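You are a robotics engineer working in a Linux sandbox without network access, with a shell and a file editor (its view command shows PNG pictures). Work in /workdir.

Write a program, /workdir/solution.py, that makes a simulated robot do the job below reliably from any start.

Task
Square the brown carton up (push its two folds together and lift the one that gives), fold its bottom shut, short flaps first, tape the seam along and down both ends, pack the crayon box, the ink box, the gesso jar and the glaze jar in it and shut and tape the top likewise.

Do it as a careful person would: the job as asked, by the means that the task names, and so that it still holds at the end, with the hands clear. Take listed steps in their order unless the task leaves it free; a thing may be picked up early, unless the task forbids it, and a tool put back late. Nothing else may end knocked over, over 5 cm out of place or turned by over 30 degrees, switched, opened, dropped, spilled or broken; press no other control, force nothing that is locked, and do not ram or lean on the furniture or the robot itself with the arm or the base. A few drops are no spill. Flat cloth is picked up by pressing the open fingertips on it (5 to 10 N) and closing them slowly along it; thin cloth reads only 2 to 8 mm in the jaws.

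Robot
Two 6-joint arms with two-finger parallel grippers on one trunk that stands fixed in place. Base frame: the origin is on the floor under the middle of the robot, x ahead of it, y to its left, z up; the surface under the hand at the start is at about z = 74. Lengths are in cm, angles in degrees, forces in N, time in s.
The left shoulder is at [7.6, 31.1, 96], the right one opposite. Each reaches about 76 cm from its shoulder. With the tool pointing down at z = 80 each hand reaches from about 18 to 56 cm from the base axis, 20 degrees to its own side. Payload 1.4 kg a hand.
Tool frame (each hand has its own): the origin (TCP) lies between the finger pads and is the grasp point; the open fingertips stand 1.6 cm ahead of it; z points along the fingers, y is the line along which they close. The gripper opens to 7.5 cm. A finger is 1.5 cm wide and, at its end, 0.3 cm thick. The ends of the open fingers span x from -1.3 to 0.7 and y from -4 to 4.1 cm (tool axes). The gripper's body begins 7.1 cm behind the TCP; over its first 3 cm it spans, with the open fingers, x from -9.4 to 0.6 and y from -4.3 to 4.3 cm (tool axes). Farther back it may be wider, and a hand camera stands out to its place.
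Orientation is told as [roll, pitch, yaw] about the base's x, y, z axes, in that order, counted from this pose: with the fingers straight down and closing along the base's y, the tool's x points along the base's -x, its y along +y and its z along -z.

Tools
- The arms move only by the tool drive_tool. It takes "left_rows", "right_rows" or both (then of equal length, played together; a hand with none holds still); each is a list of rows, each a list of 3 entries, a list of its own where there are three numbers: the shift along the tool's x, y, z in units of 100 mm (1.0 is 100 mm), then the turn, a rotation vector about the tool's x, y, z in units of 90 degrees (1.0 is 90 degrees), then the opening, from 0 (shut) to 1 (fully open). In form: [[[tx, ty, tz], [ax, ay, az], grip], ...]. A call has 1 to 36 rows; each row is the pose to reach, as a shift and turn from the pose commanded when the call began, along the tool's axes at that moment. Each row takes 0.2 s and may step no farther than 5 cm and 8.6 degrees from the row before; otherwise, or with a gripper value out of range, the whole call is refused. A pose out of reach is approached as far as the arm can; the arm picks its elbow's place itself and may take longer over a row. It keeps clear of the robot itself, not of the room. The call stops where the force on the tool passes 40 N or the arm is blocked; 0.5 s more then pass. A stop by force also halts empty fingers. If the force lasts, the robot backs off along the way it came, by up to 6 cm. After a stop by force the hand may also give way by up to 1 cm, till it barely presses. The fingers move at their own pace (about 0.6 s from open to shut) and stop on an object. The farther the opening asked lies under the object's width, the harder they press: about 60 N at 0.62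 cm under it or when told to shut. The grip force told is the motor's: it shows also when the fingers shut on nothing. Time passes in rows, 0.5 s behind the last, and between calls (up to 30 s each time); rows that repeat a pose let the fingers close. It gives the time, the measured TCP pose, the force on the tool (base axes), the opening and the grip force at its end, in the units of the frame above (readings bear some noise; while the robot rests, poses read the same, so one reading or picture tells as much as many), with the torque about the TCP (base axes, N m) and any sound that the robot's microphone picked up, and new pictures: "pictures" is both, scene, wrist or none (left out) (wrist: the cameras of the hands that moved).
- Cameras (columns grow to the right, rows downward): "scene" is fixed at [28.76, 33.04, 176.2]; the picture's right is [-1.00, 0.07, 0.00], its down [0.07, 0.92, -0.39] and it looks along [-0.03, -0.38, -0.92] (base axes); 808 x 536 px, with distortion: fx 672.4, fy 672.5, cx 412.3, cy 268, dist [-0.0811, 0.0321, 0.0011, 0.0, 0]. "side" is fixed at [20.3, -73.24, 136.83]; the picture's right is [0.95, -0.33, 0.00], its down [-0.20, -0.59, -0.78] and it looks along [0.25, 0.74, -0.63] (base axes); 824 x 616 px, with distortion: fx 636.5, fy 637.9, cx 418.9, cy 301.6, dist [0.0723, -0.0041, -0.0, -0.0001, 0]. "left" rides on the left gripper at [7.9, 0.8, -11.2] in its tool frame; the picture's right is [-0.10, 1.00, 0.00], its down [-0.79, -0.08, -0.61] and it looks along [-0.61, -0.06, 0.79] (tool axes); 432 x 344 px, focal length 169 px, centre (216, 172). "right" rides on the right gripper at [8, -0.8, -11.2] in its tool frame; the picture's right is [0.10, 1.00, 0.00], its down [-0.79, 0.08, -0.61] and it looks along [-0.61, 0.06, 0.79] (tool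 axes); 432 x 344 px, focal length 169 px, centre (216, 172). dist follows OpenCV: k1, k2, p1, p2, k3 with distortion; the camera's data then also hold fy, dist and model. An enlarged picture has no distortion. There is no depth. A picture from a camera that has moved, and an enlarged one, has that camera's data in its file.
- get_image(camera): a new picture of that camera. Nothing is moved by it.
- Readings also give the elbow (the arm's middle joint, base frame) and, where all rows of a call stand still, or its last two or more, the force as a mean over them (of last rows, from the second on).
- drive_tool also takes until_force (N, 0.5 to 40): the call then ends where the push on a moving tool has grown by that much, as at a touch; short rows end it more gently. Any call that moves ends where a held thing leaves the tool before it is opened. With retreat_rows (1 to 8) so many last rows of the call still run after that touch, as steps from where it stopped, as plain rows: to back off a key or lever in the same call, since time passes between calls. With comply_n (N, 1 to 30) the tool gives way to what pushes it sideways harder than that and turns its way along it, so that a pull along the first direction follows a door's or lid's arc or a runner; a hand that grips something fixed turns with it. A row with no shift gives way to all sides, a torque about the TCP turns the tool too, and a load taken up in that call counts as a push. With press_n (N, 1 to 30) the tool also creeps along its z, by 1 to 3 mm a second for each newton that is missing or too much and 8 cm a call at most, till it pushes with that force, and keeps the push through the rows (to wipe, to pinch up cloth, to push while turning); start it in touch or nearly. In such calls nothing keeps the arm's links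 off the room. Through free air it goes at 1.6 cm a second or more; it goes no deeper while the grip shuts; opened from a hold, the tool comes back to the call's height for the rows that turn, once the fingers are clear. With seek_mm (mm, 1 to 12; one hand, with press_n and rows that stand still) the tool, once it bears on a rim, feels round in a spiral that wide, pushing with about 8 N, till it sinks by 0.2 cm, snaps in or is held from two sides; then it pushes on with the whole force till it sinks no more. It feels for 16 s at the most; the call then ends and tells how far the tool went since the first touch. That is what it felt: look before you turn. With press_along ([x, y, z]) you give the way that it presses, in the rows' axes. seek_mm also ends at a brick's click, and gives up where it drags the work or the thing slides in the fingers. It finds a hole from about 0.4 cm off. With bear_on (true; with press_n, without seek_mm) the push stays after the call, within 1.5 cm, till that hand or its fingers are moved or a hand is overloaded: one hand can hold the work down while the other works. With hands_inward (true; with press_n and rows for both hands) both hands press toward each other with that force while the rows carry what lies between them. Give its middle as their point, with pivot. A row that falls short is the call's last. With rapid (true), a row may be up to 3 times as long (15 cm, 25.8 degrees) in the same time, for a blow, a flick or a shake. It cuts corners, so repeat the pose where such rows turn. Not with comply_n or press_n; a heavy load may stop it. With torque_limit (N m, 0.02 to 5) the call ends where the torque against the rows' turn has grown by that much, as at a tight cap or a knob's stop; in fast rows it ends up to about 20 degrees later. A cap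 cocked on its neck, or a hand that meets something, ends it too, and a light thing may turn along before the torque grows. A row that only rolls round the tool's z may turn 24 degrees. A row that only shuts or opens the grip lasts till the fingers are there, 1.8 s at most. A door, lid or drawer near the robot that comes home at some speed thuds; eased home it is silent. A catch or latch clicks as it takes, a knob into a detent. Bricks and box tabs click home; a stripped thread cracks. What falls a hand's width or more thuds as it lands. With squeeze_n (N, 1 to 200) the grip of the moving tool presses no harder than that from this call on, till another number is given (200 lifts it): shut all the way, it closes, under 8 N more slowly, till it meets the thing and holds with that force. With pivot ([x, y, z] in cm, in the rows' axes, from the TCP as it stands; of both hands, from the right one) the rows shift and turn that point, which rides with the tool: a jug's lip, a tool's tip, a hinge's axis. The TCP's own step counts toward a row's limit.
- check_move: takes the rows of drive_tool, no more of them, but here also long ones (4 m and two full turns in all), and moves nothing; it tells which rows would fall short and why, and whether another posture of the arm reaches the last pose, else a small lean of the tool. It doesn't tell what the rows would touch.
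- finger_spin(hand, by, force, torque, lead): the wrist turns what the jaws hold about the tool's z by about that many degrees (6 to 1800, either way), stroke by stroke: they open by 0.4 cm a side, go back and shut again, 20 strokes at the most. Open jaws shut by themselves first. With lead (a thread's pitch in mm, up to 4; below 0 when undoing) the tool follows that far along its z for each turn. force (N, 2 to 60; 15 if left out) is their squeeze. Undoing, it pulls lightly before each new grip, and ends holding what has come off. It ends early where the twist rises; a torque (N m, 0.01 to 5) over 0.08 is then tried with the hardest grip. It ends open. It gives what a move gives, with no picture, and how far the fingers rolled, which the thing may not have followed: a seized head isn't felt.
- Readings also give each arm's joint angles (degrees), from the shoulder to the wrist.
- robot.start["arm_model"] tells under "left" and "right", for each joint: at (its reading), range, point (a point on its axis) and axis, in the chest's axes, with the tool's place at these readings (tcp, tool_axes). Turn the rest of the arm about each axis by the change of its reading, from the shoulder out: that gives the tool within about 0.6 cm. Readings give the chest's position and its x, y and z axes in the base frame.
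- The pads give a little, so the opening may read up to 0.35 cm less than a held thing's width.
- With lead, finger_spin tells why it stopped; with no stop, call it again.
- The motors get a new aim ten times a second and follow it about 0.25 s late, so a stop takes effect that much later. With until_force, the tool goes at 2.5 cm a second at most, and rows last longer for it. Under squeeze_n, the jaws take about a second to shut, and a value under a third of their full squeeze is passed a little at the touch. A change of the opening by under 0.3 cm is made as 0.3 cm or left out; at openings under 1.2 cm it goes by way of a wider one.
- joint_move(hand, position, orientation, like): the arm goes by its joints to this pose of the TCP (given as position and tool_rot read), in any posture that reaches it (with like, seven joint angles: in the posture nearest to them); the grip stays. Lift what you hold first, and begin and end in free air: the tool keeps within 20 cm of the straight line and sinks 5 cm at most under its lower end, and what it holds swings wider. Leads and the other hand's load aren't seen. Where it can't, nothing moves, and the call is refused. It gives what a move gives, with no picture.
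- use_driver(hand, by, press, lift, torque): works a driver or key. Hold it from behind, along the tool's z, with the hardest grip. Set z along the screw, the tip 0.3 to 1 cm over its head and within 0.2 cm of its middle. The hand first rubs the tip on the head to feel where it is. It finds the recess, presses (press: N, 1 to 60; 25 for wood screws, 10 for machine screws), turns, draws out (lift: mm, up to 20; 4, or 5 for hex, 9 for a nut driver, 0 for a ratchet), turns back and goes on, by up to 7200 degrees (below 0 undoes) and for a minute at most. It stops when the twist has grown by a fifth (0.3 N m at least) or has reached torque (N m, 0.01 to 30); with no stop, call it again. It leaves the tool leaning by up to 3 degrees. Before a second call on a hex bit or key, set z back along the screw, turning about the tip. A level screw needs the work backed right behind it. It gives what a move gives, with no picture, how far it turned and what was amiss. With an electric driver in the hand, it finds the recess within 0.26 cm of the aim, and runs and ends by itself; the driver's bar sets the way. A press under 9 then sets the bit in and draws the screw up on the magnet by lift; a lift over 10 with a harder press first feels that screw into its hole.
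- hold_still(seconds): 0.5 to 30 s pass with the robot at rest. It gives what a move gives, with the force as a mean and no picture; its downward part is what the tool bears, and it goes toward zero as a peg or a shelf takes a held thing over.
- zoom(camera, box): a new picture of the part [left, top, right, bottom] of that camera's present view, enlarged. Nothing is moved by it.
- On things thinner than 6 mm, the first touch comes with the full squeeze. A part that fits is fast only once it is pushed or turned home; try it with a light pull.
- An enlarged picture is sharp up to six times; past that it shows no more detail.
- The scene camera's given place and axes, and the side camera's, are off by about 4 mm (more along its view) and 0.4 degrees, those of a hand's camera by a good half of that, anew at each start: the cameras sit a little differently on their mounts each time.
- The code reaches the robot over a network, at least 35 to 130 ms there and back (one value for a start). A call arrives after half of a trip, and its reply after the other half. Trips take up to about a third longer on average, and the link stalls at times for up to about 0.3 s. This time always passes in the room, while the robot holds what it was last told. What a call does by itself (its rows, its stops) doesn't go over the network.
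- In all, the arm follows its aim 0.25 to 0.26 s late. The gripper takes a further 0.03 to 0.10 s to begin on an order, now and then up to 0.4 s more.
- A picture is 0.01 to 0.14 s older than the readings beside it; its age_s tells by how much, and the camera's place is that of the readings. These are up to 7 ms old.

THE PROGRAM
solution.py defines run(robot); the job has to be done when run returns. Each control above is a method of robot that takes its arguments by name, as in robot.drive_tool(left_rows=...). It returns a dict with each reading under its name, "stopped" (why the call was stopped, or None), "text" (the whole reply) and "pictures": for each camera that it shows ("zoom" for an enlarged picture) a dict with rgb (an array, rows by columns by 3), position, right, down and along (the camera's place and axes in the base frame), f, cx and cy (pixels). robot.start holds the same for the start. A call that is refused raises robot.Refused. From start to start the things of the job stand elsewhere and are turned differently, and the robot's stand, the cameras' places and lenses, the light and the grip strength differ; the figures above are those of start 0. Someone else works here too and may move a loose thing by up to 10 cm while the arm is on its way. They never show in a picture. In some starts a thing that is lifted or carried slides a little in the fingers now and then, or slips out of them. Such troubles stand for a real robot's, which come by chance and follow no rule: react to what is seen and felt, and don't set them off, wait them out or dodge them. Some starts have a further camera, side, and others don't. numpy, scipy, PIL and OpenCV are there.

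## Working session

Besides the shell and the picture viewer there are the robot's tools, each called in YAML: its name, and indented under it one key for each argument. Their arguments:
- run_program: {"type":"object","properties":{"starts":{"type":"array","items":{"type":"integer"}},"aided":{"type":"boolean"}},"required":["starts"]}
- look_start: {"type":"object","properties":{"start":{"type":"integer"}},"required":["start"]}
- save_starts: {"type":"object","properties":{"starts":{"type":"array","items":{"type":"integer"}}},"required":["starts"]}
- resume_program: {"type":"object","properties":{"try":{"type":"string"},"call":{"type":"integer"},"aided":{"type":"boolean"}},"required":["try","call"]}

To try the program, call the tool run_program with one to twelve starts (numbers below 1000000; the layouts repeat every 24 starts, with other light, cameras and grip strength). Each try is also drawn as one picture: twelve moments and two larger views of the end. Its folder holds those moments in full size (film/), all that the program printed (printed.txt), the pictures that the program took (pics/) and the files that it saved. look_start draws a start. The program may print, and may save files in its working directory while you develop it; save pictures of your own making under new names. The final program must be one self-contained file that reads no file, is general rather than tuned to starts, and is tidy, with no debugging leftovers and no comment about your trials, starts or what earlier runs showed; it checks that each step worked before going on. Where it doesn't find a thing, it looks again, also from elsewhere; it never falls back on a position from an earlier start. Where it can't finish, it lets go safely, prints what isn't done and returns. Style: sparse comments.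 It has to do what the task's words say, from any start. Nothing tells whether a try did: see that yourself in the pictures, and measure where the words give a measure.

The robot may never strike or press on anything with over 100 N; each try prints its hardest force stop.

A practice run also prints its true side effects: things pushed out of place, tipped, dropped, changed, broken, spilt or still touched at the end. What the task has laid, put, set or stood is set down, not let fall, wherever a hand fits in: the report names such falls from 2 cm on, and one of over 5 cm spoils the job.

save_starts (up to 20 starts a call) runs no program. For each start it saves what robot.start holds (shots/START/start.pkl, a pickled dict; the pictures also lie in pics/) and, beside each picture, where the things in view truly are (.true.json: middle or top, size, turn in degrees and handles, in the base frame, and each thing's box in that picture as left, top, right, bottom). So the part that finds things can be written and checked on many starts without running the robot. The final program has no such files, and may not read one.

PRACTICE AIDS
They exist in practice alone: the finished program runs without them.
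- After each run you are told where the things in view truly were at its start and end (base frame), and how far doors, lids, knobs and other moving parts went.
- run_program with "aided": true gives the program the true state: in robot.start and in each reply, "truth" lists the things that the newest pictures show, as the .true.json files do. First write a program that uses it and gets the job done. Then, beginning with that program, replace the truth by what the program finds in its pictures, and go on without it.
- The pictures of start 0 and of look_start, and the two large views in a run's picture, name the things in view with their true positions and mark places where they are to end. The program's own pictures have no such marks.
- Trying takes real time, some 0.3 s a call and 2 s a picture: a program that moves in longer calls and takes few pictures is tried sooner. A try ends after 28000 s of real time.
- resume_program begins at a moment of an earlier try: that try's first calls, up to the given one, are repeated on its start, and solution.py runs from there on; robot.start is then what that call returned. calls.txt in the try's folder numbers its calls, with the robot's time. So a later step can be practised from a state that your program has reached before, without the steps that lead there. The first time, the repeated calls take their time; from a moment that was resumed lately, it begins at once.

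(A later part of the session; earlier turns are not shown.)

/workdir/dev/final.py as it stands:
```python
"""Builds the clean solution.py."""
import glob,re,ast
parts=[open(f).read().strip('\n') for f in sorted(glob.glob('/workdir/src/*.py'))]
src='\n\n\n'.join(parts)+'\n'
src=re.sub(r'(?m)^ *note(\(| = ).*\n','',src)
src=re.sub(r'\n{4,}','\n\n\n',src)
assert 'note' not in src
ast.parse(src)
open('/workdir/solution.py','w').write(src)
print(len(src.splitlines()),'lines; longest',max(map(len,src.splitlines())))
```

View /workdir/tmp/ends.png

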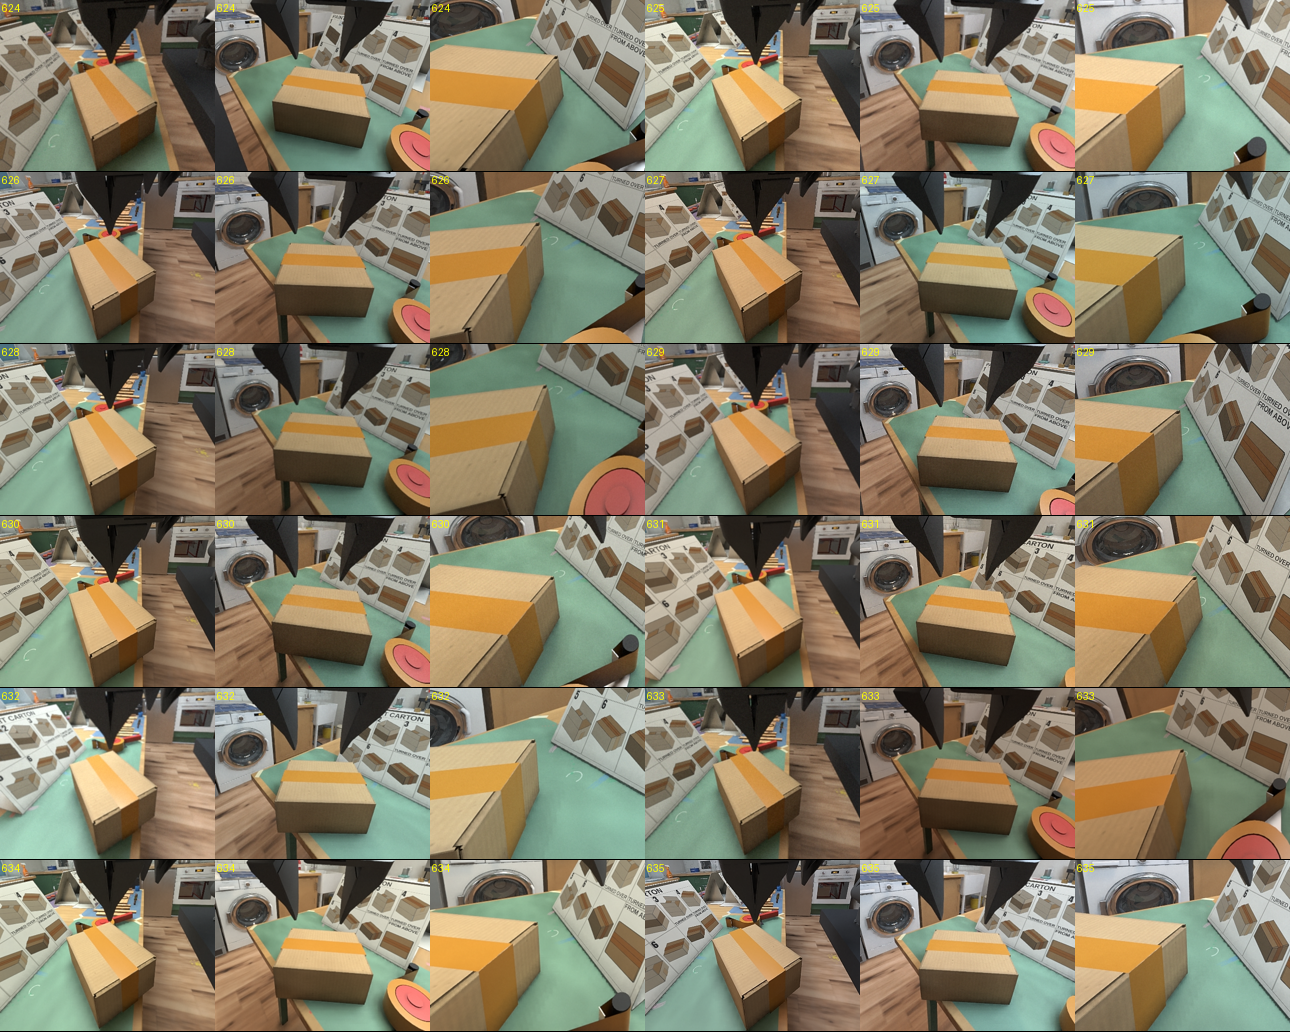

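```bash
cd /workdir; python3 dev/final.py; cp solution.py tmp/final_100.py; diff tmp/final_094.py solution.py; grep -n "open(\|pickle\|truth\|import " solution.py
```

```text
2111 lines; longest 148
1305a1306,1329
>     def spread_long_flaps(self):
>         """Bends both long flaps outward at once: one that leans in bars the way of the short ones."""
>         rig, carton, last = self.rig, self.carton, -40
> 
>         def finger(side, stance, angle, off=0.0, up=0.0):
>             sign, (yaw, pitch, lean) = SIGN[side], stance
>             p = [-sign * (WIDTH / 2 - BOARD - 6.3 * sin(angle) - off), 2.5 * sign, 6.3 * cos(angle) + up]
>             return carton.rim() @ tool(p, -sign * yaw, pitch, -sign * lean, point=TIP)
> 
>         def stance(side):
>             shapes = {a: self.neighbours(carton) + [Touched(carton.bent(LONG, a))] for a in (0, last)}
>             room = lambda stance: min(self.merit(side, [finger(side, stance, 0, 2.5, up) for up in (0, 6)], shapes[0]),
>                                       *(self.merit(side, [finger(side, stance, a)], shapes[a]) for a in shapes))
>             return choose(product((40, 30, 55, 15), (30, 15, 45), (20, 30, 45)), room, 0.3, 'spread the long flaps')
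> 
>         rig.grip = dict.fromkeys(SIGN, 0.0)
>         self.hover(carton, lambda: {side: finger(side, stance(side), 0, 2.5, 6) for side in SIGN})
>         stances = {side: stance(side) for side in SIGN}
>         fingers = lambda *where: {side: finger(side, stances[side], *where) for side in SIGN}
>         rig.glide(fingers(0, 2.5), *map(fingers, np.linspace(0, last, 5)), cm=1)
>         rig.wait(CREASE)
>         rig.glide(fingers(0, 2.5), fingers(0, 2.5, 6), cm=1.5)
>         self.inspect(LONG)
> 
2021a2046,2052
>         reached = []
> 
>         def act():
>             if reached and reached[-1] < 25:
>                 self.spread_long_flaps()
>             self.fold_short_flaps()
> 
2024,2025c2055,2057
<             return min(self.carton.x[5 + flap] for flap in SHORT) > 50
<         self.achieve(self.fold_short_flaps, done)
---
>             reached.append(min(self.carton.x[5 + flap] for flap in SHORT))
>             return reached[-1] > 50
>         self.achieve(act, done, 5)
6:import re
7:from copy import deepcopy
8:from itertools import product
10:import cv2
11:import numpy as np
12:from scipy import ndimage
13:from scipy.spatial.transform import Rotation
```

run_program:
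  starts: [636,637,638,639,640,641,642,643,644,645,646,647]

```text
start 636: the program ran to its end; ended at 1169 s after 517 calls; force stops 0; side effects: none; picture: runs/100_start636/film.png
truly, at the start (base frame, cm): brown carton middle [41.3, -13.8, 74.2], turned -82.0 degrees; crayon box middle [43.4, 8.1, 75.2], turned -59.0 degrees; brown carton inside top [36.8, -14.4, 82.3], turned -82.0 degrees; ink box middle [61.2, 9.3, 75.8], turned -15.0 degrees; gesso jar middle [31.4, 2.0, 76.0], turned -92.0 degrees; glaze jar middle [33.1, 11.9, 76.0], turned -20.0 degrees; brown carton left wall middle [40.9, -10.8, 74.8], turned to 2.0 degrees (shut 90.0, open 0.0); brown carton front bottom flap middle [32.2, -15.0, 74.2], turned to 0.0 degrees (shut 90.0, open 0.0); brown carton left bottom flap middle [32.2, -12.0, 74.8], turned to 0.0 degrees (shut 90.0, open 0.0); brown carton back wall middle [43.4, -29.7, 75.1], turned to 178.0 degrees (shut 90.0, open 0.0); brown carton back bottom flap middle [34.3, -30.9, 75.1], turned to 0.0 degrees (shut 90.0, open 0.0); brown carton left top flap middle [49.5, -9.7, 74.8], turned to 0.0 degrees (shut 90.0, open 0.0); brown carton front top flap middle [50.3, -12.6, 74.2], turned to 0.0 degrees (shut 90.0, open 0.0); brown carton back top flap middle [52.4, -28.5, 75.1], turned to 0.0 degrees (shut 90.0, open 0.0); leaflet middle [69.1, -21.5, 87.3], turned -90.0 degrees; red tape gun middle [51.4, -51.9, 76.9], turned -6.0 degrees
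truly, at the end (base frame, cm): brown carton middle [46.7, -10.6, 79.2], turned -45.0 degrees; crayon box middle [40.0, -10.7, 75.9], turned -50.0 degrees; brown carton inside top [40.9, -16.4, 74.8], turned -45.0 degrees; ink box middle [35.2, -14.5, 76.5], turned 136.0 degrees; gesso jar middle [46.0, -16.7, 76.7], turned -175.0 degrees; glaze jar middle [43.6, -23.1, 76.7], turned -127.0 degrees; easel top rail middle [45.0, -64.5, 74.7], turned 0.0 degrees; easel mast middle [45.4, -70.0, 74.6], turned -90.0 degrees; red tape gun middle [51.1, -52.0, 76.9], turned -5.0 degrees; easel upright middle [45.5, -75.0, 74.7], turned -90.0 degrees; ledge peg middle [32.5, -84.0, 75.8], turned -90.0 degrees; brown carton back wall middle [35.1, -22.2, 79.2], turned to 90.2 degrees (shut 90.0, open 0.0); easel upright middle [45.5, -80.0, 74.7], turned -90.0 degrees; brown carton back top flap middle [38.0, -19.3, 84.3], turned to 90.1 degrees (shut 90.0, open 0.0); ledge peg middle [32.5, -88.5, 75.8], turned -90.0 degrees; brown carton right top flap middle [45.9, -21.5, 83.9], turned to 89.9 degrees (shut 90.0, open 0.0)
truly, parts that move: brown carton left wall turns from 90 (shut) to 0 (open) degrees: 2 at the start, 2 to 135 on the way, 89.8 at the end; brown carton front bottom flap turns from 90 (shut) to 0 (open) degrees: 0 at the start, -1.1 to 90.3 on the way, 90 at the end; brown carton left bottom flap turns from 90 (shut) to 0 (open) degrees: 0 at the start, 0 to 116.5 on the way, 89.7 at the end; brown carton back wall turns from 90 (shut) to 0 (open) degrees: 178 at the start, 45 to 178 on the way, 90.2 at the end; brown carton back bottom flap turns from 90 (shut) to 0 (open) degrees: 0 at the start, 0 to 90.3 on the way, 90 at the end; brown carton left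 top flap turns from 90 (shut) to 0 (open) degrees: 0 at the start, -1.5 to 115.3 on the way, 89.9 at the end; brown carton front top flap turns from 90 (shut) to 0 (open) degrees: 0 at the start, 0 to 90.3 on the way, 90.2 at the end; brown carton back top flap turns from 90 (shut) to 0 (open) degrees: 0 at the start, -0.9 to 90.3 on the way, 90.1 at the end
The carton is packed and taped.

start 637: the program ran to its end; ended at 1187 s after 518 calls; force stops 0; side effects: none; picture: runs/100_start637/film.png
truly, at the start (base frame, cm): crayon box middle [45.9, 9.9, 75.2], turned -130.0 degrees; brown carton inside top [39.5, -8.5, 82.3], turned -90.0 degrees; ink box middle [58.0, 14.1, 75.8], turned 30.0 degrees; gesso jar middle [28.5, 10.2, 76.0], turned 116.0 degrees; glaze jar middle [32.9, 18.5, 76.0], turned -66.0 degrees; brown carton front bottom flap middle [34.9, -8.5, 74.2], turned to 0.0 degrees (shut 90.0, open 0.0); brown carton left bottom flap middle [35.3, -5.5, 74.8], turned to 0.0 degrees (shut 90.0, open 0.0); brown carton back bottom flap middle [34.9, -24.5, 75.1], turned to 0.0 degrees (shut 90.0, open 0.0); brown carton right bottom flap middle [35.2, -27.5, 74.5], turned to -0.0 degrees (shut 90.0, open 0.0); brown carton left wall middle [44.0, -5.5, 74.8], turned to 2.0 degrees (shut 90.0, open 0.0); brown carton back wall middle [44.0, -24.5, 75.1], turned to 178.0 degrees (shut 90.0, open 0.0); brown carton right wall middle [44.0, -27.5, 74.5], turned to 2.0 degrees (shut 90.0, open 0.0); brown carton left top flap middle [52.7, -5.5, 74.8], turned to 0.0 degrees (shut 90.0, open 0.0); brown carton front top flap middle [53.1, -8.5, 74.2], turned to 0.0 degrees (shut 90.0, open 0.0); brown carton back top flap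 middle [53.1, -24.5, 75.1], turned to 0.0 degrees (shut 90.0, open 0.0); brown carton right top flap middle [52.7, -27.5, 74.5], turned to -0.0 degrees (shut 90.0, open 0.0)
truly, at the end (base frame, cm): brown carton middle [47.2, -10.4, 79.2], turned -45.0 degrees; crayon box middle [40.4, -10.5, 75.9], turned -49.0 degrees; brown carton inside top [41.4, -16.2, 74.8], turned -45.0 degrees; ink box middle [35.6, -14.4, 76.5], turned 136.0 degrees; gesso jar middle [46.4, -16.4, 76.7], turned 15.0 degrees; glaze jar middle [43.9, -22.8, 76.7], turned -172.0 degrees; easel top rail middle [45.0, -59.5, 74.7], turned 0.0 degrees; easel mast middle [45.4, -65.0, 74.6], turned -90.0 degrees; red tape gun middle [46.0, -46.1, 76.9], turned 0.0 degrees; ledge peg middle [32.5, -79.0, 75.8], turned -90.0 degrees; easel upright middle [45.5, -70.0, 74.7], turned -90.0 degrees; easel upright middle [45.5, -75.0, 74.7], turned -90.0 degrees; ledge peg middle [32.5, -83.5, 75.8], turned -90.0 degrees; brown carton back wall middle [35.6, -22.0, 79.2], turned to 90.2 degrees (shut 90.0, open 0.0); brown carton back top flap middle [38.5, -19.1, 84.3], turned to 90.1 degrees (shut 90.0, open 0.0); brass rail nut middle [32.5, -89.0, 74.7], turned 180.0 degrees
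truly, parts that move: brown carton front bottom flap turns from 90 (shut) to 0 (open) degrees: 0 at the start, -1.5 to 90.3 on the way, 90 at the end; brown carton left bottom flap turns from 90 (shut) to 0 (open) degrees: 0 at the start, 0 to 122.9 on the way, 89.7 at the end; brown carton back bottom flap turns from 90 (shut) to 0 (open) degrees: 0 at the start, -1.1 to 90.3 on the way, 90 at the end; brown carton right bottom flap turns from 90 (shut) to 0 (open) degrees: -0 at the start, -0 to 117.6 on the way, 89.7 at the end; brown carton left wall turns from 90 (shut) to 0 (open) degrees: 2 at the start, 2 to 135 on the way, 89.8 at the end; brown carton back wall turns from 90 (shut) to 0 (open) degrees: 178 at the start, 45 to 178 on the way, 90.2 at the end; brown carton right wall turns from 90 (shut) to 0 (open) degrees: 2 at the start, 2 to 135 on the way, 89.8 at the end; brown carton left top flap turns from 90 (shut) to 0 (open) degrees: 0 at the start, -1.4 to 115.3 on the way, 90 at the end
The carton is packed and taped.

start 638: the program ran to its end; ended at 1214 s after 543 calls; force stops 0; side effects: none; picture: runs/100_start638/film.png
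truly, at the start (base frame, cm): crayon box middle [54.1, 18.7, 75.2], turned -1.0 degrees; brown carton inside top [42.0, -2.6, 82.3], turned -89.0 degrees; ink box middle [66.9, 15.9, 75.8], turned -75.0 degrees; gesso jar middle [41.5, 14.7, 76.0], turned 11.0 degrees; glaze jar middle [42.2, 22.5, 76.0], turned -73.0 degrees; brown carton left bottom flap middle [37.6, 0.3, 74.8], turned to 0.0 degrees (shut 90.0, open 0.0); brown carton front bottom flap middle [37.3, -2.7, 74.2], turned to 0.0 degrees (shut 90.0, open 0.0); brown carton back bottom flap middle [37.7, -18.7, 75.1], turned to 0.0 degrees (shut 90.0, open 0.0); brown carton left wall middle [46.4, 0.6, 74.8], turned to 2.0 degrees (shut 90.0, open 0.0); brown carton right bottom flap middle [38.2, -21.7, 74.5], turned to -0.0 degrees (shut 90.0, open 0.0); brown carton back wall middle [46.8, -18.4, 75.1], turned to 178.0 degrees (shut 90.0, open 0.0); brown carton left top flap middle [55.1, 0.8, 74.8], turned to 0.0 degrees (shut 90.0, open 0.0); brown carton right wall middle [46.9, -21.5, 74.5], turned to 2.0 degrees (shut 90.0, open 0.0); brown carton front top flap middle [55.6, -2.2, 74.2], turned to 0.0 degrees (shut 90.0, open 0.0); brown carton back top flap middle [56.0, -18.2, 75.1], turned to 0.0 degrees (shut 90.0, open 0.0); brown carton right top flap middle [55.6, -21.2, 74.5], turned to -0.0 degrees (shut 90.0, open 0.0)
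truly, at the end (base frame, cm): brown carton middle [51.5, -7.4, 79.2], turned -41.0 degrees; crayon box middle [44.3, -7.9, 75.9], turned -41.0 degrees; brown carton inside top [46.2, -13.7, 74.8], turned -41.0 degrees; ink box middle [39.9, -12.4, 76.5], turned 144.0 degrees; gesso jar middle [52.2, -13.6, 76.7], turned -63.0 degrees; glaze jar middle [49.3, -20.1, 76.7], turned -131.0 degrees; ledge peg middle [42.5, -74.0, 75.8], turned -90.0 degrees; ledge peg middle [42.5, -78.5, 75.8], turned -90.0 degrees; easel top rail middle [55.0, -54.5, 74.7], turned 0.0 degrees; easel mast middle [55.4, -60.0, 74.6], turned -90.0 degrees; easel upright middle [55.5, -65.0, 74.7], turned -90.0 degrees; brass rail nut middle [42.5, -84.0, 74.7], turned 180.0 degrees; easel upright middle [55.5, -70.0, 74.7], turned -90.0 degrees; brown carton back wall middle [40.9, -19.9, 79.2], turned to 90.3 degrees (shut 90.0, open 0.0)
truly, parts that move: brown carton left bottom flap turns from 90 (shut) to 0 (open) degrees: 0 at the start, 0 to 117.6 on the way, 89.7 at the end; brown carton front bottom flap turns from 90 (shut) to 0 (open) degrees: 0 at the start, -0.7 to 90.3 on the way, 90 at the end; brown carton back bottom flap turns from 90 (shut) to 0 (open) degrees: 0 at the start, -1.3 to 90.3 on the way, 90 at the end; brown carton left wall turns from 90 (shut) to 0 (open) degrees: 2 at the start, 2 to 135 on the way, 89.7 at the end; brown carton right bottom flap turns from 90 (shut) to 0 (open) degrees: -0 at the start, -0 to 117.3 on the way, 89.8 at the end; brown carton back wall turns from 90 (shut) to 0 (open) degrees: 178 at the start, 45 to 178 on the way, 90.3 at the end; brown carton left top flap turns from 90 (shut) to 0 (open) degrees: 0 at the start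, -1.8 to 115.5 on the way, 90 at the end; brown carton right wall turns from 90 (shut) to 0 (open) degrees: 2 at the start, 2 to 135 on the way, 89.7 at the end
Trying again: the fingers missed the glaze jar.
The carton is packed and taped.

start 639: the program ran to its end; ended at 1242 s after 543 calls; force stops 0; side effects: none; picture: runs/100_start639/film.png
truly, at the start (base frame, cm): brown carton middle [44.0, -3.5, 74.2], turned -90.0 degrees; crayon box middle [43.5, 17.5, 75.2], turned -87.0 degrees; brown carton inside top [39.5, -3.5, 82.3], turned -90.0 degrees; ink box middle [55.8, 24.6, 75.8], turned -10.0 degrees; gesso jar middle [31.4, 11.0, 76.0], turned -83.0 degrees; glaze jar middle [34.5, 22.0, 76.0], turned -90.0 degrees; brown carton front bottom flap middle [34.9, -3.5, 74.2], turned to 0.0 degrees (shut 90.0, open 0.0); brown carton left bottom flap middle [35.3, -0.5, 74.8], turned to 0.0 degrees (shut 90.0, open 0.0); brown carton back bottom flap middle [34.9, -19.5, 75.1], turned to 0.0 degrees (shut 90.0, open 0.0); brown carton right bottom flap middle [35.2, -22.5, 74.5], turned to -0.0 degrees (shut 90.0, open 0.0); brown carton left wall middle [44.0, -0.5, 74.8], turned to 2.0 degrees (shut 90.0, open 0.0); brown carton back wall middle [44.0, -19.5, 75.1], turned to 178.0 degrees (shut 90.0, open 0.0); brown carton right wall middle [44.0, -22.5, 74.5], turned to 2.0 degrees (shut 90.0, open 0.0); brown carton left top flap middle [52.7, -0.5, 74.8], turned to 0.0 degrees (shut 90.0, open 0.0); brown carton front top flap middle [53.1, -3.5, 74.2], turned to 0.0 degrees (shut 90.0, open 0.0); brown carton back top flap middle [53.1, -19.5, 75.1], turned to 0.0 degrees (shut 90.0, open 0.0)
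truly, at the end (base frame, cm): brown carton middle [46.3, -8.6, 79.2], turned -45.0 degrees; crayon box middle [39.7, -8.4, 75.9], turned -47.0 degrees; brown carton inside top [40.6, -14.4, 74.8], turned -45.0 degrees; ink box middle [34.8, -12.6, 76.5], turned 137.0 degrees; gesso jar middle [45.7, -14.7, 76.7], turned -163.0 degrees; glaze jar middle [43.1, -20.9, 76.7], turned -177.0 degrees; ledge peg middle [32.5, -74.0, 75.8], turned -90.0 degrees; easel top rail middle [45.0, -54.5, 74.7], turned 0.0 degrees; easel mast middle [45.4, -60.0, 74.6], turned -90.0 degrees; easel upright middle [45.5, -65.0, 74.7], turned -90.0 degrees; ledge peg middle [32.5, -78.5, 75.8], turned -90.0 degrees; easel upright middle [45.5, -70.0, 74.7], turned -90.0 degrees; red tape gun middle [46.4, -41.2, 76.9], turned 0.0 degrees; brass rail nut middle [32.5, -84.0, 74.7], turned 180.0 degrees; brown carton back wall middle [34.9, -20.2, 79.2], turned to 90.2 degrees (shut 90.0, open 0.0); brown carton back top flap middle [37.7, -17.3, 84.3], turned to 90.1 degrees (shut 90.0, open 0.0)
truly, parts that move: brown carton front bottom flap turns from 90 (shut) to 0 (open) degrees: 0 at the start, -0.8 to 90.3 on the way, 90 at the end; brown carton left bottom flap turns from 90 (shut) to 0 (open) degrees: 0 at the start, 0 to 116.7 on the way, 89.7 at the end; brown carton back bottom flap turns from 90 (shut) to 0 (open) degrees: 0 at the start, -0.9 to 90.3 on the way, 90 at the end; brown carton right bottom flap turns from 90 (shut) to 0 (open) degrees: -0 at the start, -0 to 117.3 on the way, 89.7 at the end; brown carton left wall turns from 90 (shut) to 0 (open) degrees: 2 at the start, 2 to 135 on the way, 89.8 at the end; brown carton back wall turns from 90 (shut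) to 0 (open) degrees: 178 at the start, 45 to 178 on the way, 90.2 at the end; brown carton right wall turns from 90 (shut) to 0 (open) degrees: 2 at the start, 2 to 135 on the way, 89.8 at the end; brown carton left top flap turns from 90 (shut) to 0 (open) degrees: 0 at the start, -1.3 to 116.4 on the way, 90 at the end
Trying again: a move was cut short: stopped in row 4 (right hand): the held thing left the tool; the commanded pose is now the measured one.
The carton is packed and taped.

start 640: the program ran to its end; ended at 1218 s after 543 calls; force stops 0; side effects: none; picture: runs/100_start640/film.png
truly, at the start (base frame, cm): brown carton middle [47.9, -2.8, 74.2], turned -106.0 degrees; crayon box middle [56.0, 18.2, 75.2], turned -96.0 degrees; brown carton inside top [43.6, -1.5, 82.3], turned -106.0 degrees; ink box middle [64.8, 20.7, 75.8], turned -77.0 degrees; gesso jar middle [46.6, 19.8, 76.0], turned -73.0 degrees; glaze jar middle [37.3, 21.5, 76.0], turned -5.0 degrees; brown carton back bottom flap middle [34.6, -15.5, 75.1], turned to 0.0 degrees (shut 90.0, open 0.0); brown carton back wall middle [43.4, -18.1, 75.1], turned to 178.0 degrees (shut 90.0, open 0.0); brown carton front bottom flap middle [39.1, -0.2, 74.2], turned to 0.0 degrees (shut 90.0, open 0.0); brown carton left bottom flap middle [40.4, 2.6, 74.8], turned to 0.0 degrees (shut 90.0, open 0.0); brown carton left wall middle [48.7, 0.1, 74.8], turned to 2.0 degrees (shut 90.0, open 0.0); brown carton back top flap middle [52.1, -20.7, 75.1], turned to 0.0 degrees (shut 90.0, open 0.0); brown carton right top flap middle [50.9, -23.5, 74.5], turned to -0.0 degrees (shut 90.0, open 0.0); brown carton front top flap middle [56.6, -5.4, 74.2], turned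 to 0.0 degrees (shut 90.0, open 0.0); brown carton left top flap middle [57.1, -2.4, 74.8], turned to 0.0 degrees (shut 90.0, open 0.0); leaflet middle [74.1, -11.5, 87.3], turned -90.0 degrees
truly, at the end (base frame, cm): brown carton middle [47.1, -8.7, 79.2], turned -45.0 degrees; crayon box middle [40.2, -8.7, 75.9], turned 131.0 degrees; brown carton inside top [41.4, -14.4, 74.8], turned -45.0 degrees; ink box middle [35.4, -12.3, 76.5], turned 136.0 degrees; gesso jar middle [46.5, -14.6, 76.7], turned -154.0 degrees; glaze jar middle [43.9, -21.1, 76.7], turned -72.0 degrees; ledge peg middle [37.5, -74.0, 75.8], turned -90.0 degrees; ledge peg middle [37.5, -78.5, 75.8], turned -90.0 degrees; easel top rail middle [50.0, -54.5, 74.7], turned 0.0 degrees; easel mast middle [50.4, -60.0, 74.6], turned -90.0 degrees; easel upright middle [50.5, -65.0, 74.7], turned -90.0 degrees; easel upright middle [50.5, -70.0, 74.7], turned -90.0 degrees; brass rail nut middle [37.5, -84.0, 74.7], turned 180.0 degrees; brown carton back wall middle [35.6, -20.3, 79.2], turned to 90.3 degrees (shut 90.0, open 0.0); red tape gun middle [55.1, -44.2, 76.9], turned 2.0 degrees; brown carton back top flap middle [38.5, -17.4, 84.3], turned to 90.2 degrees (shut 90.0, open 0.0)
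truly, parts that move: brown carton back bottom flap turns from 90 (shut) to 0 (open) degrees: 0 at the start, -0.5 to 90.3 on the way, 90 at the end; brown carton back wall turns from 90 (shut) to 0 (open) degrees: 178 at the start, 45 to 178 on the way, 90.3 at the end; brown carton front bottom flap turns from 90 (shut) to 0 (open) degrees: 0 at the start, -1.2 to 90.3 on the way, 90 at the end; brown carton left bottom flap turns from 90 (shut) to 0 (open) degrees: 0 at the start, 0 to 122.9 on the way, 89.7 at the end; brown carton left wall turns from 90 (shut) to 0 (open) degrees: 2 at the start, 2 to 135 on the way, 89.7 at the end; brown carton back top flap turns from 90 (shut) to 0 (open) degrees: 0 at the start, -1.1 to 90.3 on the way, 90.2 at the end; brown carton right top flap turns from 90 (shut) to 0 (open) degrees: -0 at the start, -0.4 to 116.7 on the way, 90 at the end; brown carton front top flap turns from 90 (shut) to 0 (open) degrees: 0 at the start, -0.2 to 90.3 on the way, 90.3 at the end
The carton is packed and taped.

start 641: the program ran to its end; ended at 1195 s after 530 calls; force stops 0; side effects: none; picture: runs/100_start641/film.png
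truly, at the start (base frame, cm): crayon box middle [48.5, 12.5, 75.2], turned -87.0 degrees; brown carton inside top [44.5, -8.5, 82.3], turned -90.0 degrees; ink box middle [38.7, 6.6, 75.8], turned -11.0 degrees; gesso jar middle [34.8, 17.6, 76.0], turned 172.0 degrees; glaze jar middle [64.7, 15.0, 76.0], turned -20.0 degrees; brown carton front bottom flap middle [39.9, -8.5, 74.2], turned to 0.0 degrees (shut 90.0, open 0.0); brown carton left bottom flap middle [40.3, -5.5, 74.8], turned to 0.0 degrees (shut 90.0, open 0.0); brown carton back bottom flap middle [39.9, -24.5, 75.1], turned to 0.0 degrees (shut 90.0, open 0.0); brown carton right bottom flap middle [40.2, -27.5, 74.5], turned to -0.0 degrees (shut 90.0, open 0.0); brown carton left wall middle [49.0, -5.5, 74.8], turned to 2.0 degrees (shut 90.0, open 0.0); brown carton back wall middle [49.0, -24.5, 75.1], turned to 178.0 degrees (shut 90.0, open 0.0); brown carton right wall middle [49.0, -27.5, 74.5], turned to 2.0 degrees (shut 90.0, open 0.0); brown carton left top flap middle [57.7, -5.5, 74.8], turned to 0.0 degrees (shut 90.0, open 0.0); brown carton front top flap middle [58.1, -8.5, 74.2], turned to 0.0 degrees (shut 90.0, open 0.0); brown carton back top flap middle [58.1, -24.5, 75.1], turned to 0.0 degrees (shut 90.0, open 0.0); brown carton right top flap middle [57.7, -27.5, 74.5], turned to -0.0 degrees (shut 90.0, open 0.0)
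truly, at the end (base frame, cm): brown carton middle [47.3, -10.5, 79.2], turned -45.0 degrees; crayon box middle [40.5, -10.6, 75.9], turned 131.0 degrees; brown carton inside top [41.5, -16.2, 74.8], turned -45.0 degrees; ink box middle [35.9, -14.3, 76.5], turned 136.0 degrees; gesso jar middle [47.3, -17.1, 76.7], turned 110.0 degrees; glaze jar middle [44.4, -23.3, 76.7], turned -67.0 degrees; ledge peg middle [37.5, -79.0, 75.8], turned -90.0 degrees; easel top rail middle [50.0, -59.5, 74.7], turned 0.0 degrees; easel mast middle [50.4, -65.0, 74.6], turned -90.0 degrees; easel upright middle [50.5, -70.0, 74.7], turned -90.0 degrees; red tape gun middle [51.3, -46.3, 76.9], turned 0.0 degrees; ledge peg middle [37.5, -83.5, 75.8], turned -90.0 degrees; brown carton back wall middle [35.7, -22.0, 79.2], turned to 90.1 degrees (shut 90.0, open 0.0); easel upright middle [50.5, -75.0, 74.7], turned -90.0 degrees; brown carton back top flap middle [38.6, -19.1, 84.3], turned to 90.1 degrees (shut 90.0, open 0.0); brown carton right top flap middle [46.5, -21.3, 83.9], turned to 89.9 degrees (shut 90.0, open 0.0)
truly, parts that move: brown carton front bottom flap turns from 90 (shut) to 0 (open) degrees: 0 at the start, -0.7 to 90.3 on the way, 90 at the end; brown carton left bottom flap turns from 90 (shut) to 0 (open) degrees: 0 at the start, 0 to 123.4 on the way, 89.7 at the end; brown carton back bottom flap turns from 90 (shut) to 0 (open) degrees: 0 at the start, -1.3 to 90.3 on the way, 90 at the end; brown carton right bottom flap turns from 90 (shut) to 0 (open) degrees: -0 at the start, -0 to 118.1 on the way, 89.7 at the end; brown carton left wall turns from 90 (shut) to 0 (open) degrees: 2 at the start, 2 to 135 on the way, 89.9 at the end; brown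 carton back wall turns from 90 (shut) to 0 (open) degrees: 178 at the start, 45 to 178 on the way, 90.1 at the end; brown carton right wall turns from 90 (shut) to 0 (open) degrees: 2 at the start, 2 to 135 on the way, 89.9 at the end; brown carton left top flap turns from 90 (shut) to 0 (open) degrees: 0 at the start, -1.4 to 115 on the way, 89.9 at the end
The carton is packed and taped.

start 642: the program ran to its end; ended at 1256 s after 545 calls; force stops 0; side effects: none; picture: runs/100_start642/film.png
truly, at the start (base frame, cm): brown carton middle [47.2, -5.3, 74.2], turned -73.0 degrees; crayon box middle [53.0, 20.5, 75.2], turned -89.0 degrees; brown carton inside top [43.0, -6.5, 82.3], turned -73.0 degrees; ink box middle [63.2, 19.9, 75.8], turned 157.0 degrees; gesso jar middle [42.5, 12.3, 76.0], turned 138.0 degrees; glaze jar middle [43.8, 21.7, 76.0], turned 167.0 degrees; brown carton left bottom flap middle [38.0, -4.9, 74.8], turned to 0.0 degrees (shut 90.0, open 0.0); brown carton front bottom flap middle [38.5, -7.9, 74.2], turned to 0.0 degrees (shut 90.0, open 0.0); brown carton left wall middle [46.4, -2.4, 74.8], turned to 2.0 degrees (shut 90.0, open 0.0); brown carton back bottom flap middle [43.1, -23.2, 75.1], turned to 0.0 degrees (shut 90.0, open 0.0); brown carton back wall middle [51.8, -20.6, 75.1], turned to 178.0 degrees (shut 90.0, open 0.0); brown carton left top flap middle [54.7, 0.1, 74.8], turned to 0.0 degrees (shut 90.0, open 0.0); brown carton front top flap middle [56.0, -2.6, 74.2], turned to 0.0 degrees (shut 90.0, open 0.0); brown carton back top flap middle [60.6, -17.9, 75.1], turned to 0.0 degrees (shut 90.0, open 0.0); brown carton right top flap middle [61.1, -20.9, 74.5], turned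 to -0.0 degrees (shut 90.0, open 0.0)
truly, at the end (base frame, cm): brown carton middle [51.6, -5.3, 79.2], turned -40.0 degrees; crayon box middle [44.8, -5.7, 75.9], turned 137.0 degrees; brown carton inside top [46.3, -11.5, 74.8], turned -40.0 degrees; ink box middle [40.2, -9.8, 76.5], turned -39.0 degrees; gesso jar middle [52.3, -11.8, 76.7], turned 82.0 degrees; glaze jar middle [50.2, -18.4, 76.7], turned 86.0 degrees; ledge peg middle [42.5, -74.0, 75.8], turned -90.0 degrees; ledge peg middle [42.5, -78.5, 75.8], turned -90.0 degrees; easel top rail middle [55.0, -54.5, 74.7], turned 0.0 degrees; easel mast middle [55.4, -60.0, 74.6], turned -90.0 degrees; easel upright middle [55.5, -65.0, 74.7], turned -90.0 degrees; brass rail nut middle [42.5, -84.0, 74.7], turned 180.0 degrees; easel upright middle [55.5, -70.0, 74.7], turned -90.0 degrees; red tape gun middle [54.8, -42.4, 76.9], turned -2.0 degrees
truly, parts that move: brown carton left bottom flap turns from 90 (shut) to 0 (open) degrees: 0 at the start, 0 to 122.9 on the way, 89.7 at the end; brown carton front bottom flap turns from 90 (shut) to 0 (open) degrees: 0 at the start, -0.5 to 90.3 on the way, 90 at the end; brown carton left wall turns from 90 (shut) to 0 (open) degrees: 2 at the start, 2 to 135 on the way, 89.8 at the end; brown carton back bottom flap turns from 90 (shut) to 0 (open) degrees: 0 at the start, 0 to 90.3 on the way, 90 at the end; brown carton back wall turns from 90 (shut) to 0 (open) degrees: 178 at the start, 45 to 178 on the way, 90.2 at the end; brown carton left top flap turns from 90 (shut) to 0 (open) degrees: 0 at the start, -1.9 to 116.4 on the way, 90 at the end; brown carton front top flap turns from 90 (shut) to 0 (open) degrees: 0 at the start, -0.1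 to 90.3 on the way, 90.3 at the end; brown carton back top flap turns from 90 (shut) to 0 (open) degrees: 0 at the start, -1.3 to 90.3 on the way, 90.2 at the end
The carton is packed and taped.

start 643: the program ran to its end; ended at 1209 s after 504 calls; force stops 0; side effects: none; picture: runs/100_start643/film.png
truly, at the start (base frame, cm): brown carton middle [42.1, -18.9, 74.2], turned -69.0 degrees; crayon box middle [40.7, 8.4, 75.2], turned -151.0 degrees; brown carton inside top [37.9, -20.6, 82.3], turned -69.0 degrees; ink box middle [60.3, -0.8, 75.8], turned -171.0 degrees; gesso jar middle [41.1, -0.5, 76.0], turned -92.0 degrees; glaze jar middle [54.1, 6.4, 76.0], turned -4.0 degrees; brown carton left bottom flap middle [32.8, -19.3, 74.8], turned to 0.0 degrees (shut 90.0, open 0.0); brown carton front bottom flap middle [33.6, -22.3, 74.2], turned to 0.0 degrees (shut 90.0, open 0.0); brown carton left wall middle [41.0, -16.1, 74.8], turned to 2.0 degrees (shut 90.0, open 0.0); brown carton left top flap middle [49.1, -13.0, 74.8], turned to 0.0 degrees (shut 90.0, open 0.0); brown carton front top flap middle [50.6, -15.6, 74.2], turned to 0.0 degrees (shut 90.0, open 0.0); brown carton back bottom flap middle [39.3, -37.2, 75.1], turned to 0.0 degrees (shut 90.0, open 0.0); brown carton back wall middle [47.9, -33.9, 75.1], turned to 178.0 degrees (shut 90.0, open 0.0); brown carton back top flap middle [56.4, -30.5, 75.1], turned to 0.0 degrees (shut 90.0, open 0.0); leaflet middle [74.1, -26.5, 87.3], turned -90.0 degrees
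truly, at the end (base frame, cm): brown carton middle [47.4, -10.5, 79.2], turned -45.0 degrees; crayon box middle [40.7, -10.4, 75.9], turned -51.0 degrees; brown carton inside top [41.6, -16.2, 74.8], turned -45.0 degrees; ink box middle [35.5, -14.1, 76.5], turned -43.0 degrees; gesso jar middle [46.8, -16.7, 76.7], turned -153.0 degrees; glaze jar middle [44.2, -23.2, 76.7], turned -71.0 degrees; easel top rail middle [50.0, -69.5, 74.7], turned 0.0 degrees; red tape gun middle [53.8, -56.0, 76.9], turned 0.0 degrees; brown carton back wall middle [35.8, -22.0, 79.2], turned to 90.2 degrees (shut 90.0, open 0.0); easel mast middle [50.4, -75.0, 74.6], turned -90.0 degrees; brown carton back top flap middle [38.7, -19.1, 84.3], turned to 90.1 degrees (shut 90.0, open 0.0); easel upright middle [50.5, -80.0, 74.7], turned -90.0 degrees; ledge peg middle [37.5, -89.0, 75.8], turned -90.0 degrees; brown carton right top flap middle [46.6, -21.3, 83.9], turned to 89.9 degrees (shut 90.0, open 0.0)
truly, parts that move: brown carton left bottom flap turns from 90 (shut) to 0 (open) degrees: 0 at the start, 0 to 116.5 on the way, 89.7 at the end; brown carton front bottom flap turns from 90 (shut) to 0 (open) degrees: 0 at the start, -1 to 90.3 on the way, 90 at the end; brown carton left wall turns from 90 (shut) to 0 (open) degrees: 2 at the start, 2 to 135 on the way, 89.8 at the end; brown carton left top flap turns from 90 (shut) to 0 (open) degrees: 0 at the start, -1.6 to 114 on the way, 89.9 at the end; brown carton front top flap turns from 90 (shut) to 0 (open) degrees: 0 at the start, -0.2 to 90.3 on the way, 90.2 at the end; brown carton back bottom flap turns from 90 (shut) to 0 (open) degrees: 0 at the start, -1.3 to 90.3 on the way, 90 at the end; brown carton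 back wall turns from 90 (shut) to 0 (open) degrees: 178 at the start, 45 to 178 on the way, 90.2 at the end; brown carton back top flap turns from 90 (shut) to 0 (open) degrees: 0 at the start, -0.9 to 90.3 on the way, 90.1 at the end
The carton is packed and taped.

start 644: the program ran to its end; ended at 1169 s after 523 calls; force stops 0; side effects: none; picture: runs/100_start644/film.png
truly, at the start (base frame, cm): brown carton middle [38.6, -2.8, 74.2], turned -87.0 degrees; crayon box middle [45.1, 20.2, 75.2], turned -86.0 degrees; brown carton inside top [34.1, -3.1, 82.3], turned -87.0 degrees; ink box middle [61.9, 15.7, 75.8], turned -19.0 degrees; gesso jar middle [35.9, 14.1, 76.0], turned -26.0 degrees; glaze jar middle [37.3, 21.9, 76.0], turned 95.0 degrees; brown carton left bottom flap middle [29.7, -0.3, 74.8], turned to 0.0 degrees (shut 90.0, open 0.0); brown carton front bottom flap middle [29.4, -3.3, 74.2], turned to 0.0 degrees (shut 90.0, open 0.0); brown carton left wall middle [38.4, 0.2, 74.8], turned to 2.0 degrees (shut 90.0, open 0.0); brown carton back bottom flap middle [30.2, -19.3, 75.1], turned to 0.0 degrees (shut 90.0, open 0.0); brown carton back wall middle [39.3, -18.8, 75.1], turned to 178.0 degrees (shut 90.0, open 0.0); brown carton left top flap middle [47.1, 0.6, 74.8], turned to 0.0 degrees (shut 90.0, open 0.0); brown carton front top flap middle [47.7, -2.4, 74.2], turned to 0.0 degrees (shut 90.0, open 0.0); brown carton back top flap middle [48.5, -18.4, 75.1], turned to 0.0 degrees (shut 90.0, open 0.0); leaflet middle [69.1, -11.5, 87.3], turned -90.0 degrees
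truly, at the end (base frame, cm): brown carton middle [47.1, -10.5, 79.2], turned -46.0 degrees; crayon box middle [40.2, -10.5, 75.9], turned 131.0 degrees; brown carton inside top [41.2, -16.2, 74.8], turned -46.0 degrees; ink box middle [35.3, -14.2, 76.5], turned 135.0 degrees; gesso jar middle [46.5, -16.7, 76.7], turned -105.0 degrees; glaze jar middle [43.6, -22.7, 76.7], turned 8.0 degrees; ledge peg middle [32.5, -74.0, 75.8], turned -90.0 degrees; easel top rail middle [45.0, -54.5, 74.7], turned 0.0 degrees; easel mast middle [45.4, -60.0, 74.6], turned -90.0 degrees; easel upright middle [45.5, -65.0, 74.7], turned -90.0 degrees; ledge peg middle [32.5, -78.5, 75.8], turned -90.0 degrees; easel upright middle [45.5, -70.0, 74.7], turned -90.0 degrees; red tape gun middle [47.3, -44.1, 76.9], turned -4.0 degrees; brass rail nut middle [32.5, -84.0, 74.7], turned 180.0 degrees; brown carton back wall middle [35.4, -22.0, 79.2], turned to 90.3 degrees (shut 90.0, open 0.0); brown carton back top flap middle [38.3, -19.1, 84.3], turned to 90.1 degrees (shut 90.0, open 0.0)
truly, parts that move: brown carton left bottom flap turns from 90 (shut) to 0 (open) degrees: 0 at the start, 0 to 117.7 on the way, 89.7 at the end; brown carton front bottom flap turns from 90 (shut) to 0 (open) degrees: 0 at the start, -1 to 90.3 on the way, 90 at the end; brown carton left wall turns from 90 (shut) to 0 (open) degrees: 2 at the start, 2 to 135 on the way, 89.7 at the end; brown carton back bottom flap turns from 90 (shut) to 0 (open) degrees: 0 at the start, -0.7 to 90.3 on the way, 90 at the end; brown carton back wall turns from 90 (shut) to 0 (open) degrees: 178 at the start, 45 to 178 on the way, 90.3 at the end; brown carton left top flap turns from 90 (shut) to 0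 (open) degrees: 0 at the start, -1.5 to 122.6 on the way, 89.9 at the end; brown carton front top flap turns from 90 (shut) to 0 (open) degrees: 0 at the start, -0.6 to 90.3 on the way, 90.2 at the end; brown carton back top flap turns from 90 (shut) to 0 (open) degrees: 0 at the start, -1.2 to 90.3 on the way, 90.1 at the end
The carton is packed and taped.

start 645: the program ran to its end; ended at 1276 s after 574 calls; force stops 0; side effects: none; picture: runs/100_start645/film.png
truly, at the start (base frame, cm): brown carton middle [49.9, -16.7, 74.2], turned -81.0 degrees; crayon box middle [56.3, 9.9, 75.2], turned -92.0 degrees; brown carton inside top [45.5, -17.4, 82.3], turned -81.0 degrees; ink box middle [66.6, 10.0, 75.8], turned 35.0 degrees; gesso jar middle [46.0, 0.6, 76.0], turned 60.0 degrees; glaze jar middle [43.8, 10.7, 76.0], turned -28.0 degrees; brown carton left bottom flap middle [40.8, -15.1, 74.8], turned to 0.0 degrees (shut 90.0, open 0.0); brown carton front bottom flap middle [40.9, -18.2, 74.2], turned to 0.0 degrees (shut 90.0, open 0.0); brown carton left wall middle [49.4, -13.8, 74.8], turned to 2.0 degrees (shut 90.0, open 0.0); brown carton back bottom flap middle [43.4, -34.0, 75.1], turned to 0.0 degrees (shut 90.0, open 0.0); brown carton right bottom flap middle [44.2, -36.9, 74.5], turned to -0.0 degrees (shut 90.0, open 0.0); brown carton back wall middle [52.4, -32.5, 75.1], turned to 178.0 degrees (shut 90.0, open 0.0); brown carton left top flap middle [58.1, -12.4, 74.8], turned to 0.0 degrees (shut 90.0, open 0.0); brown carton front top flap middle [58.9, -15.3, 74.2], turned to 0.0 degrees (shut 90.0, open 0.0); brown carton right wall middle [52.9, -35.5, 74.5], turned to 2.0 degrees (shut 90.0,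 open 0.0); brown carton back top flap middle [61.4, -31.1, 75.1], turned to 0.0 degrees (shut 90.0, open 0.0)
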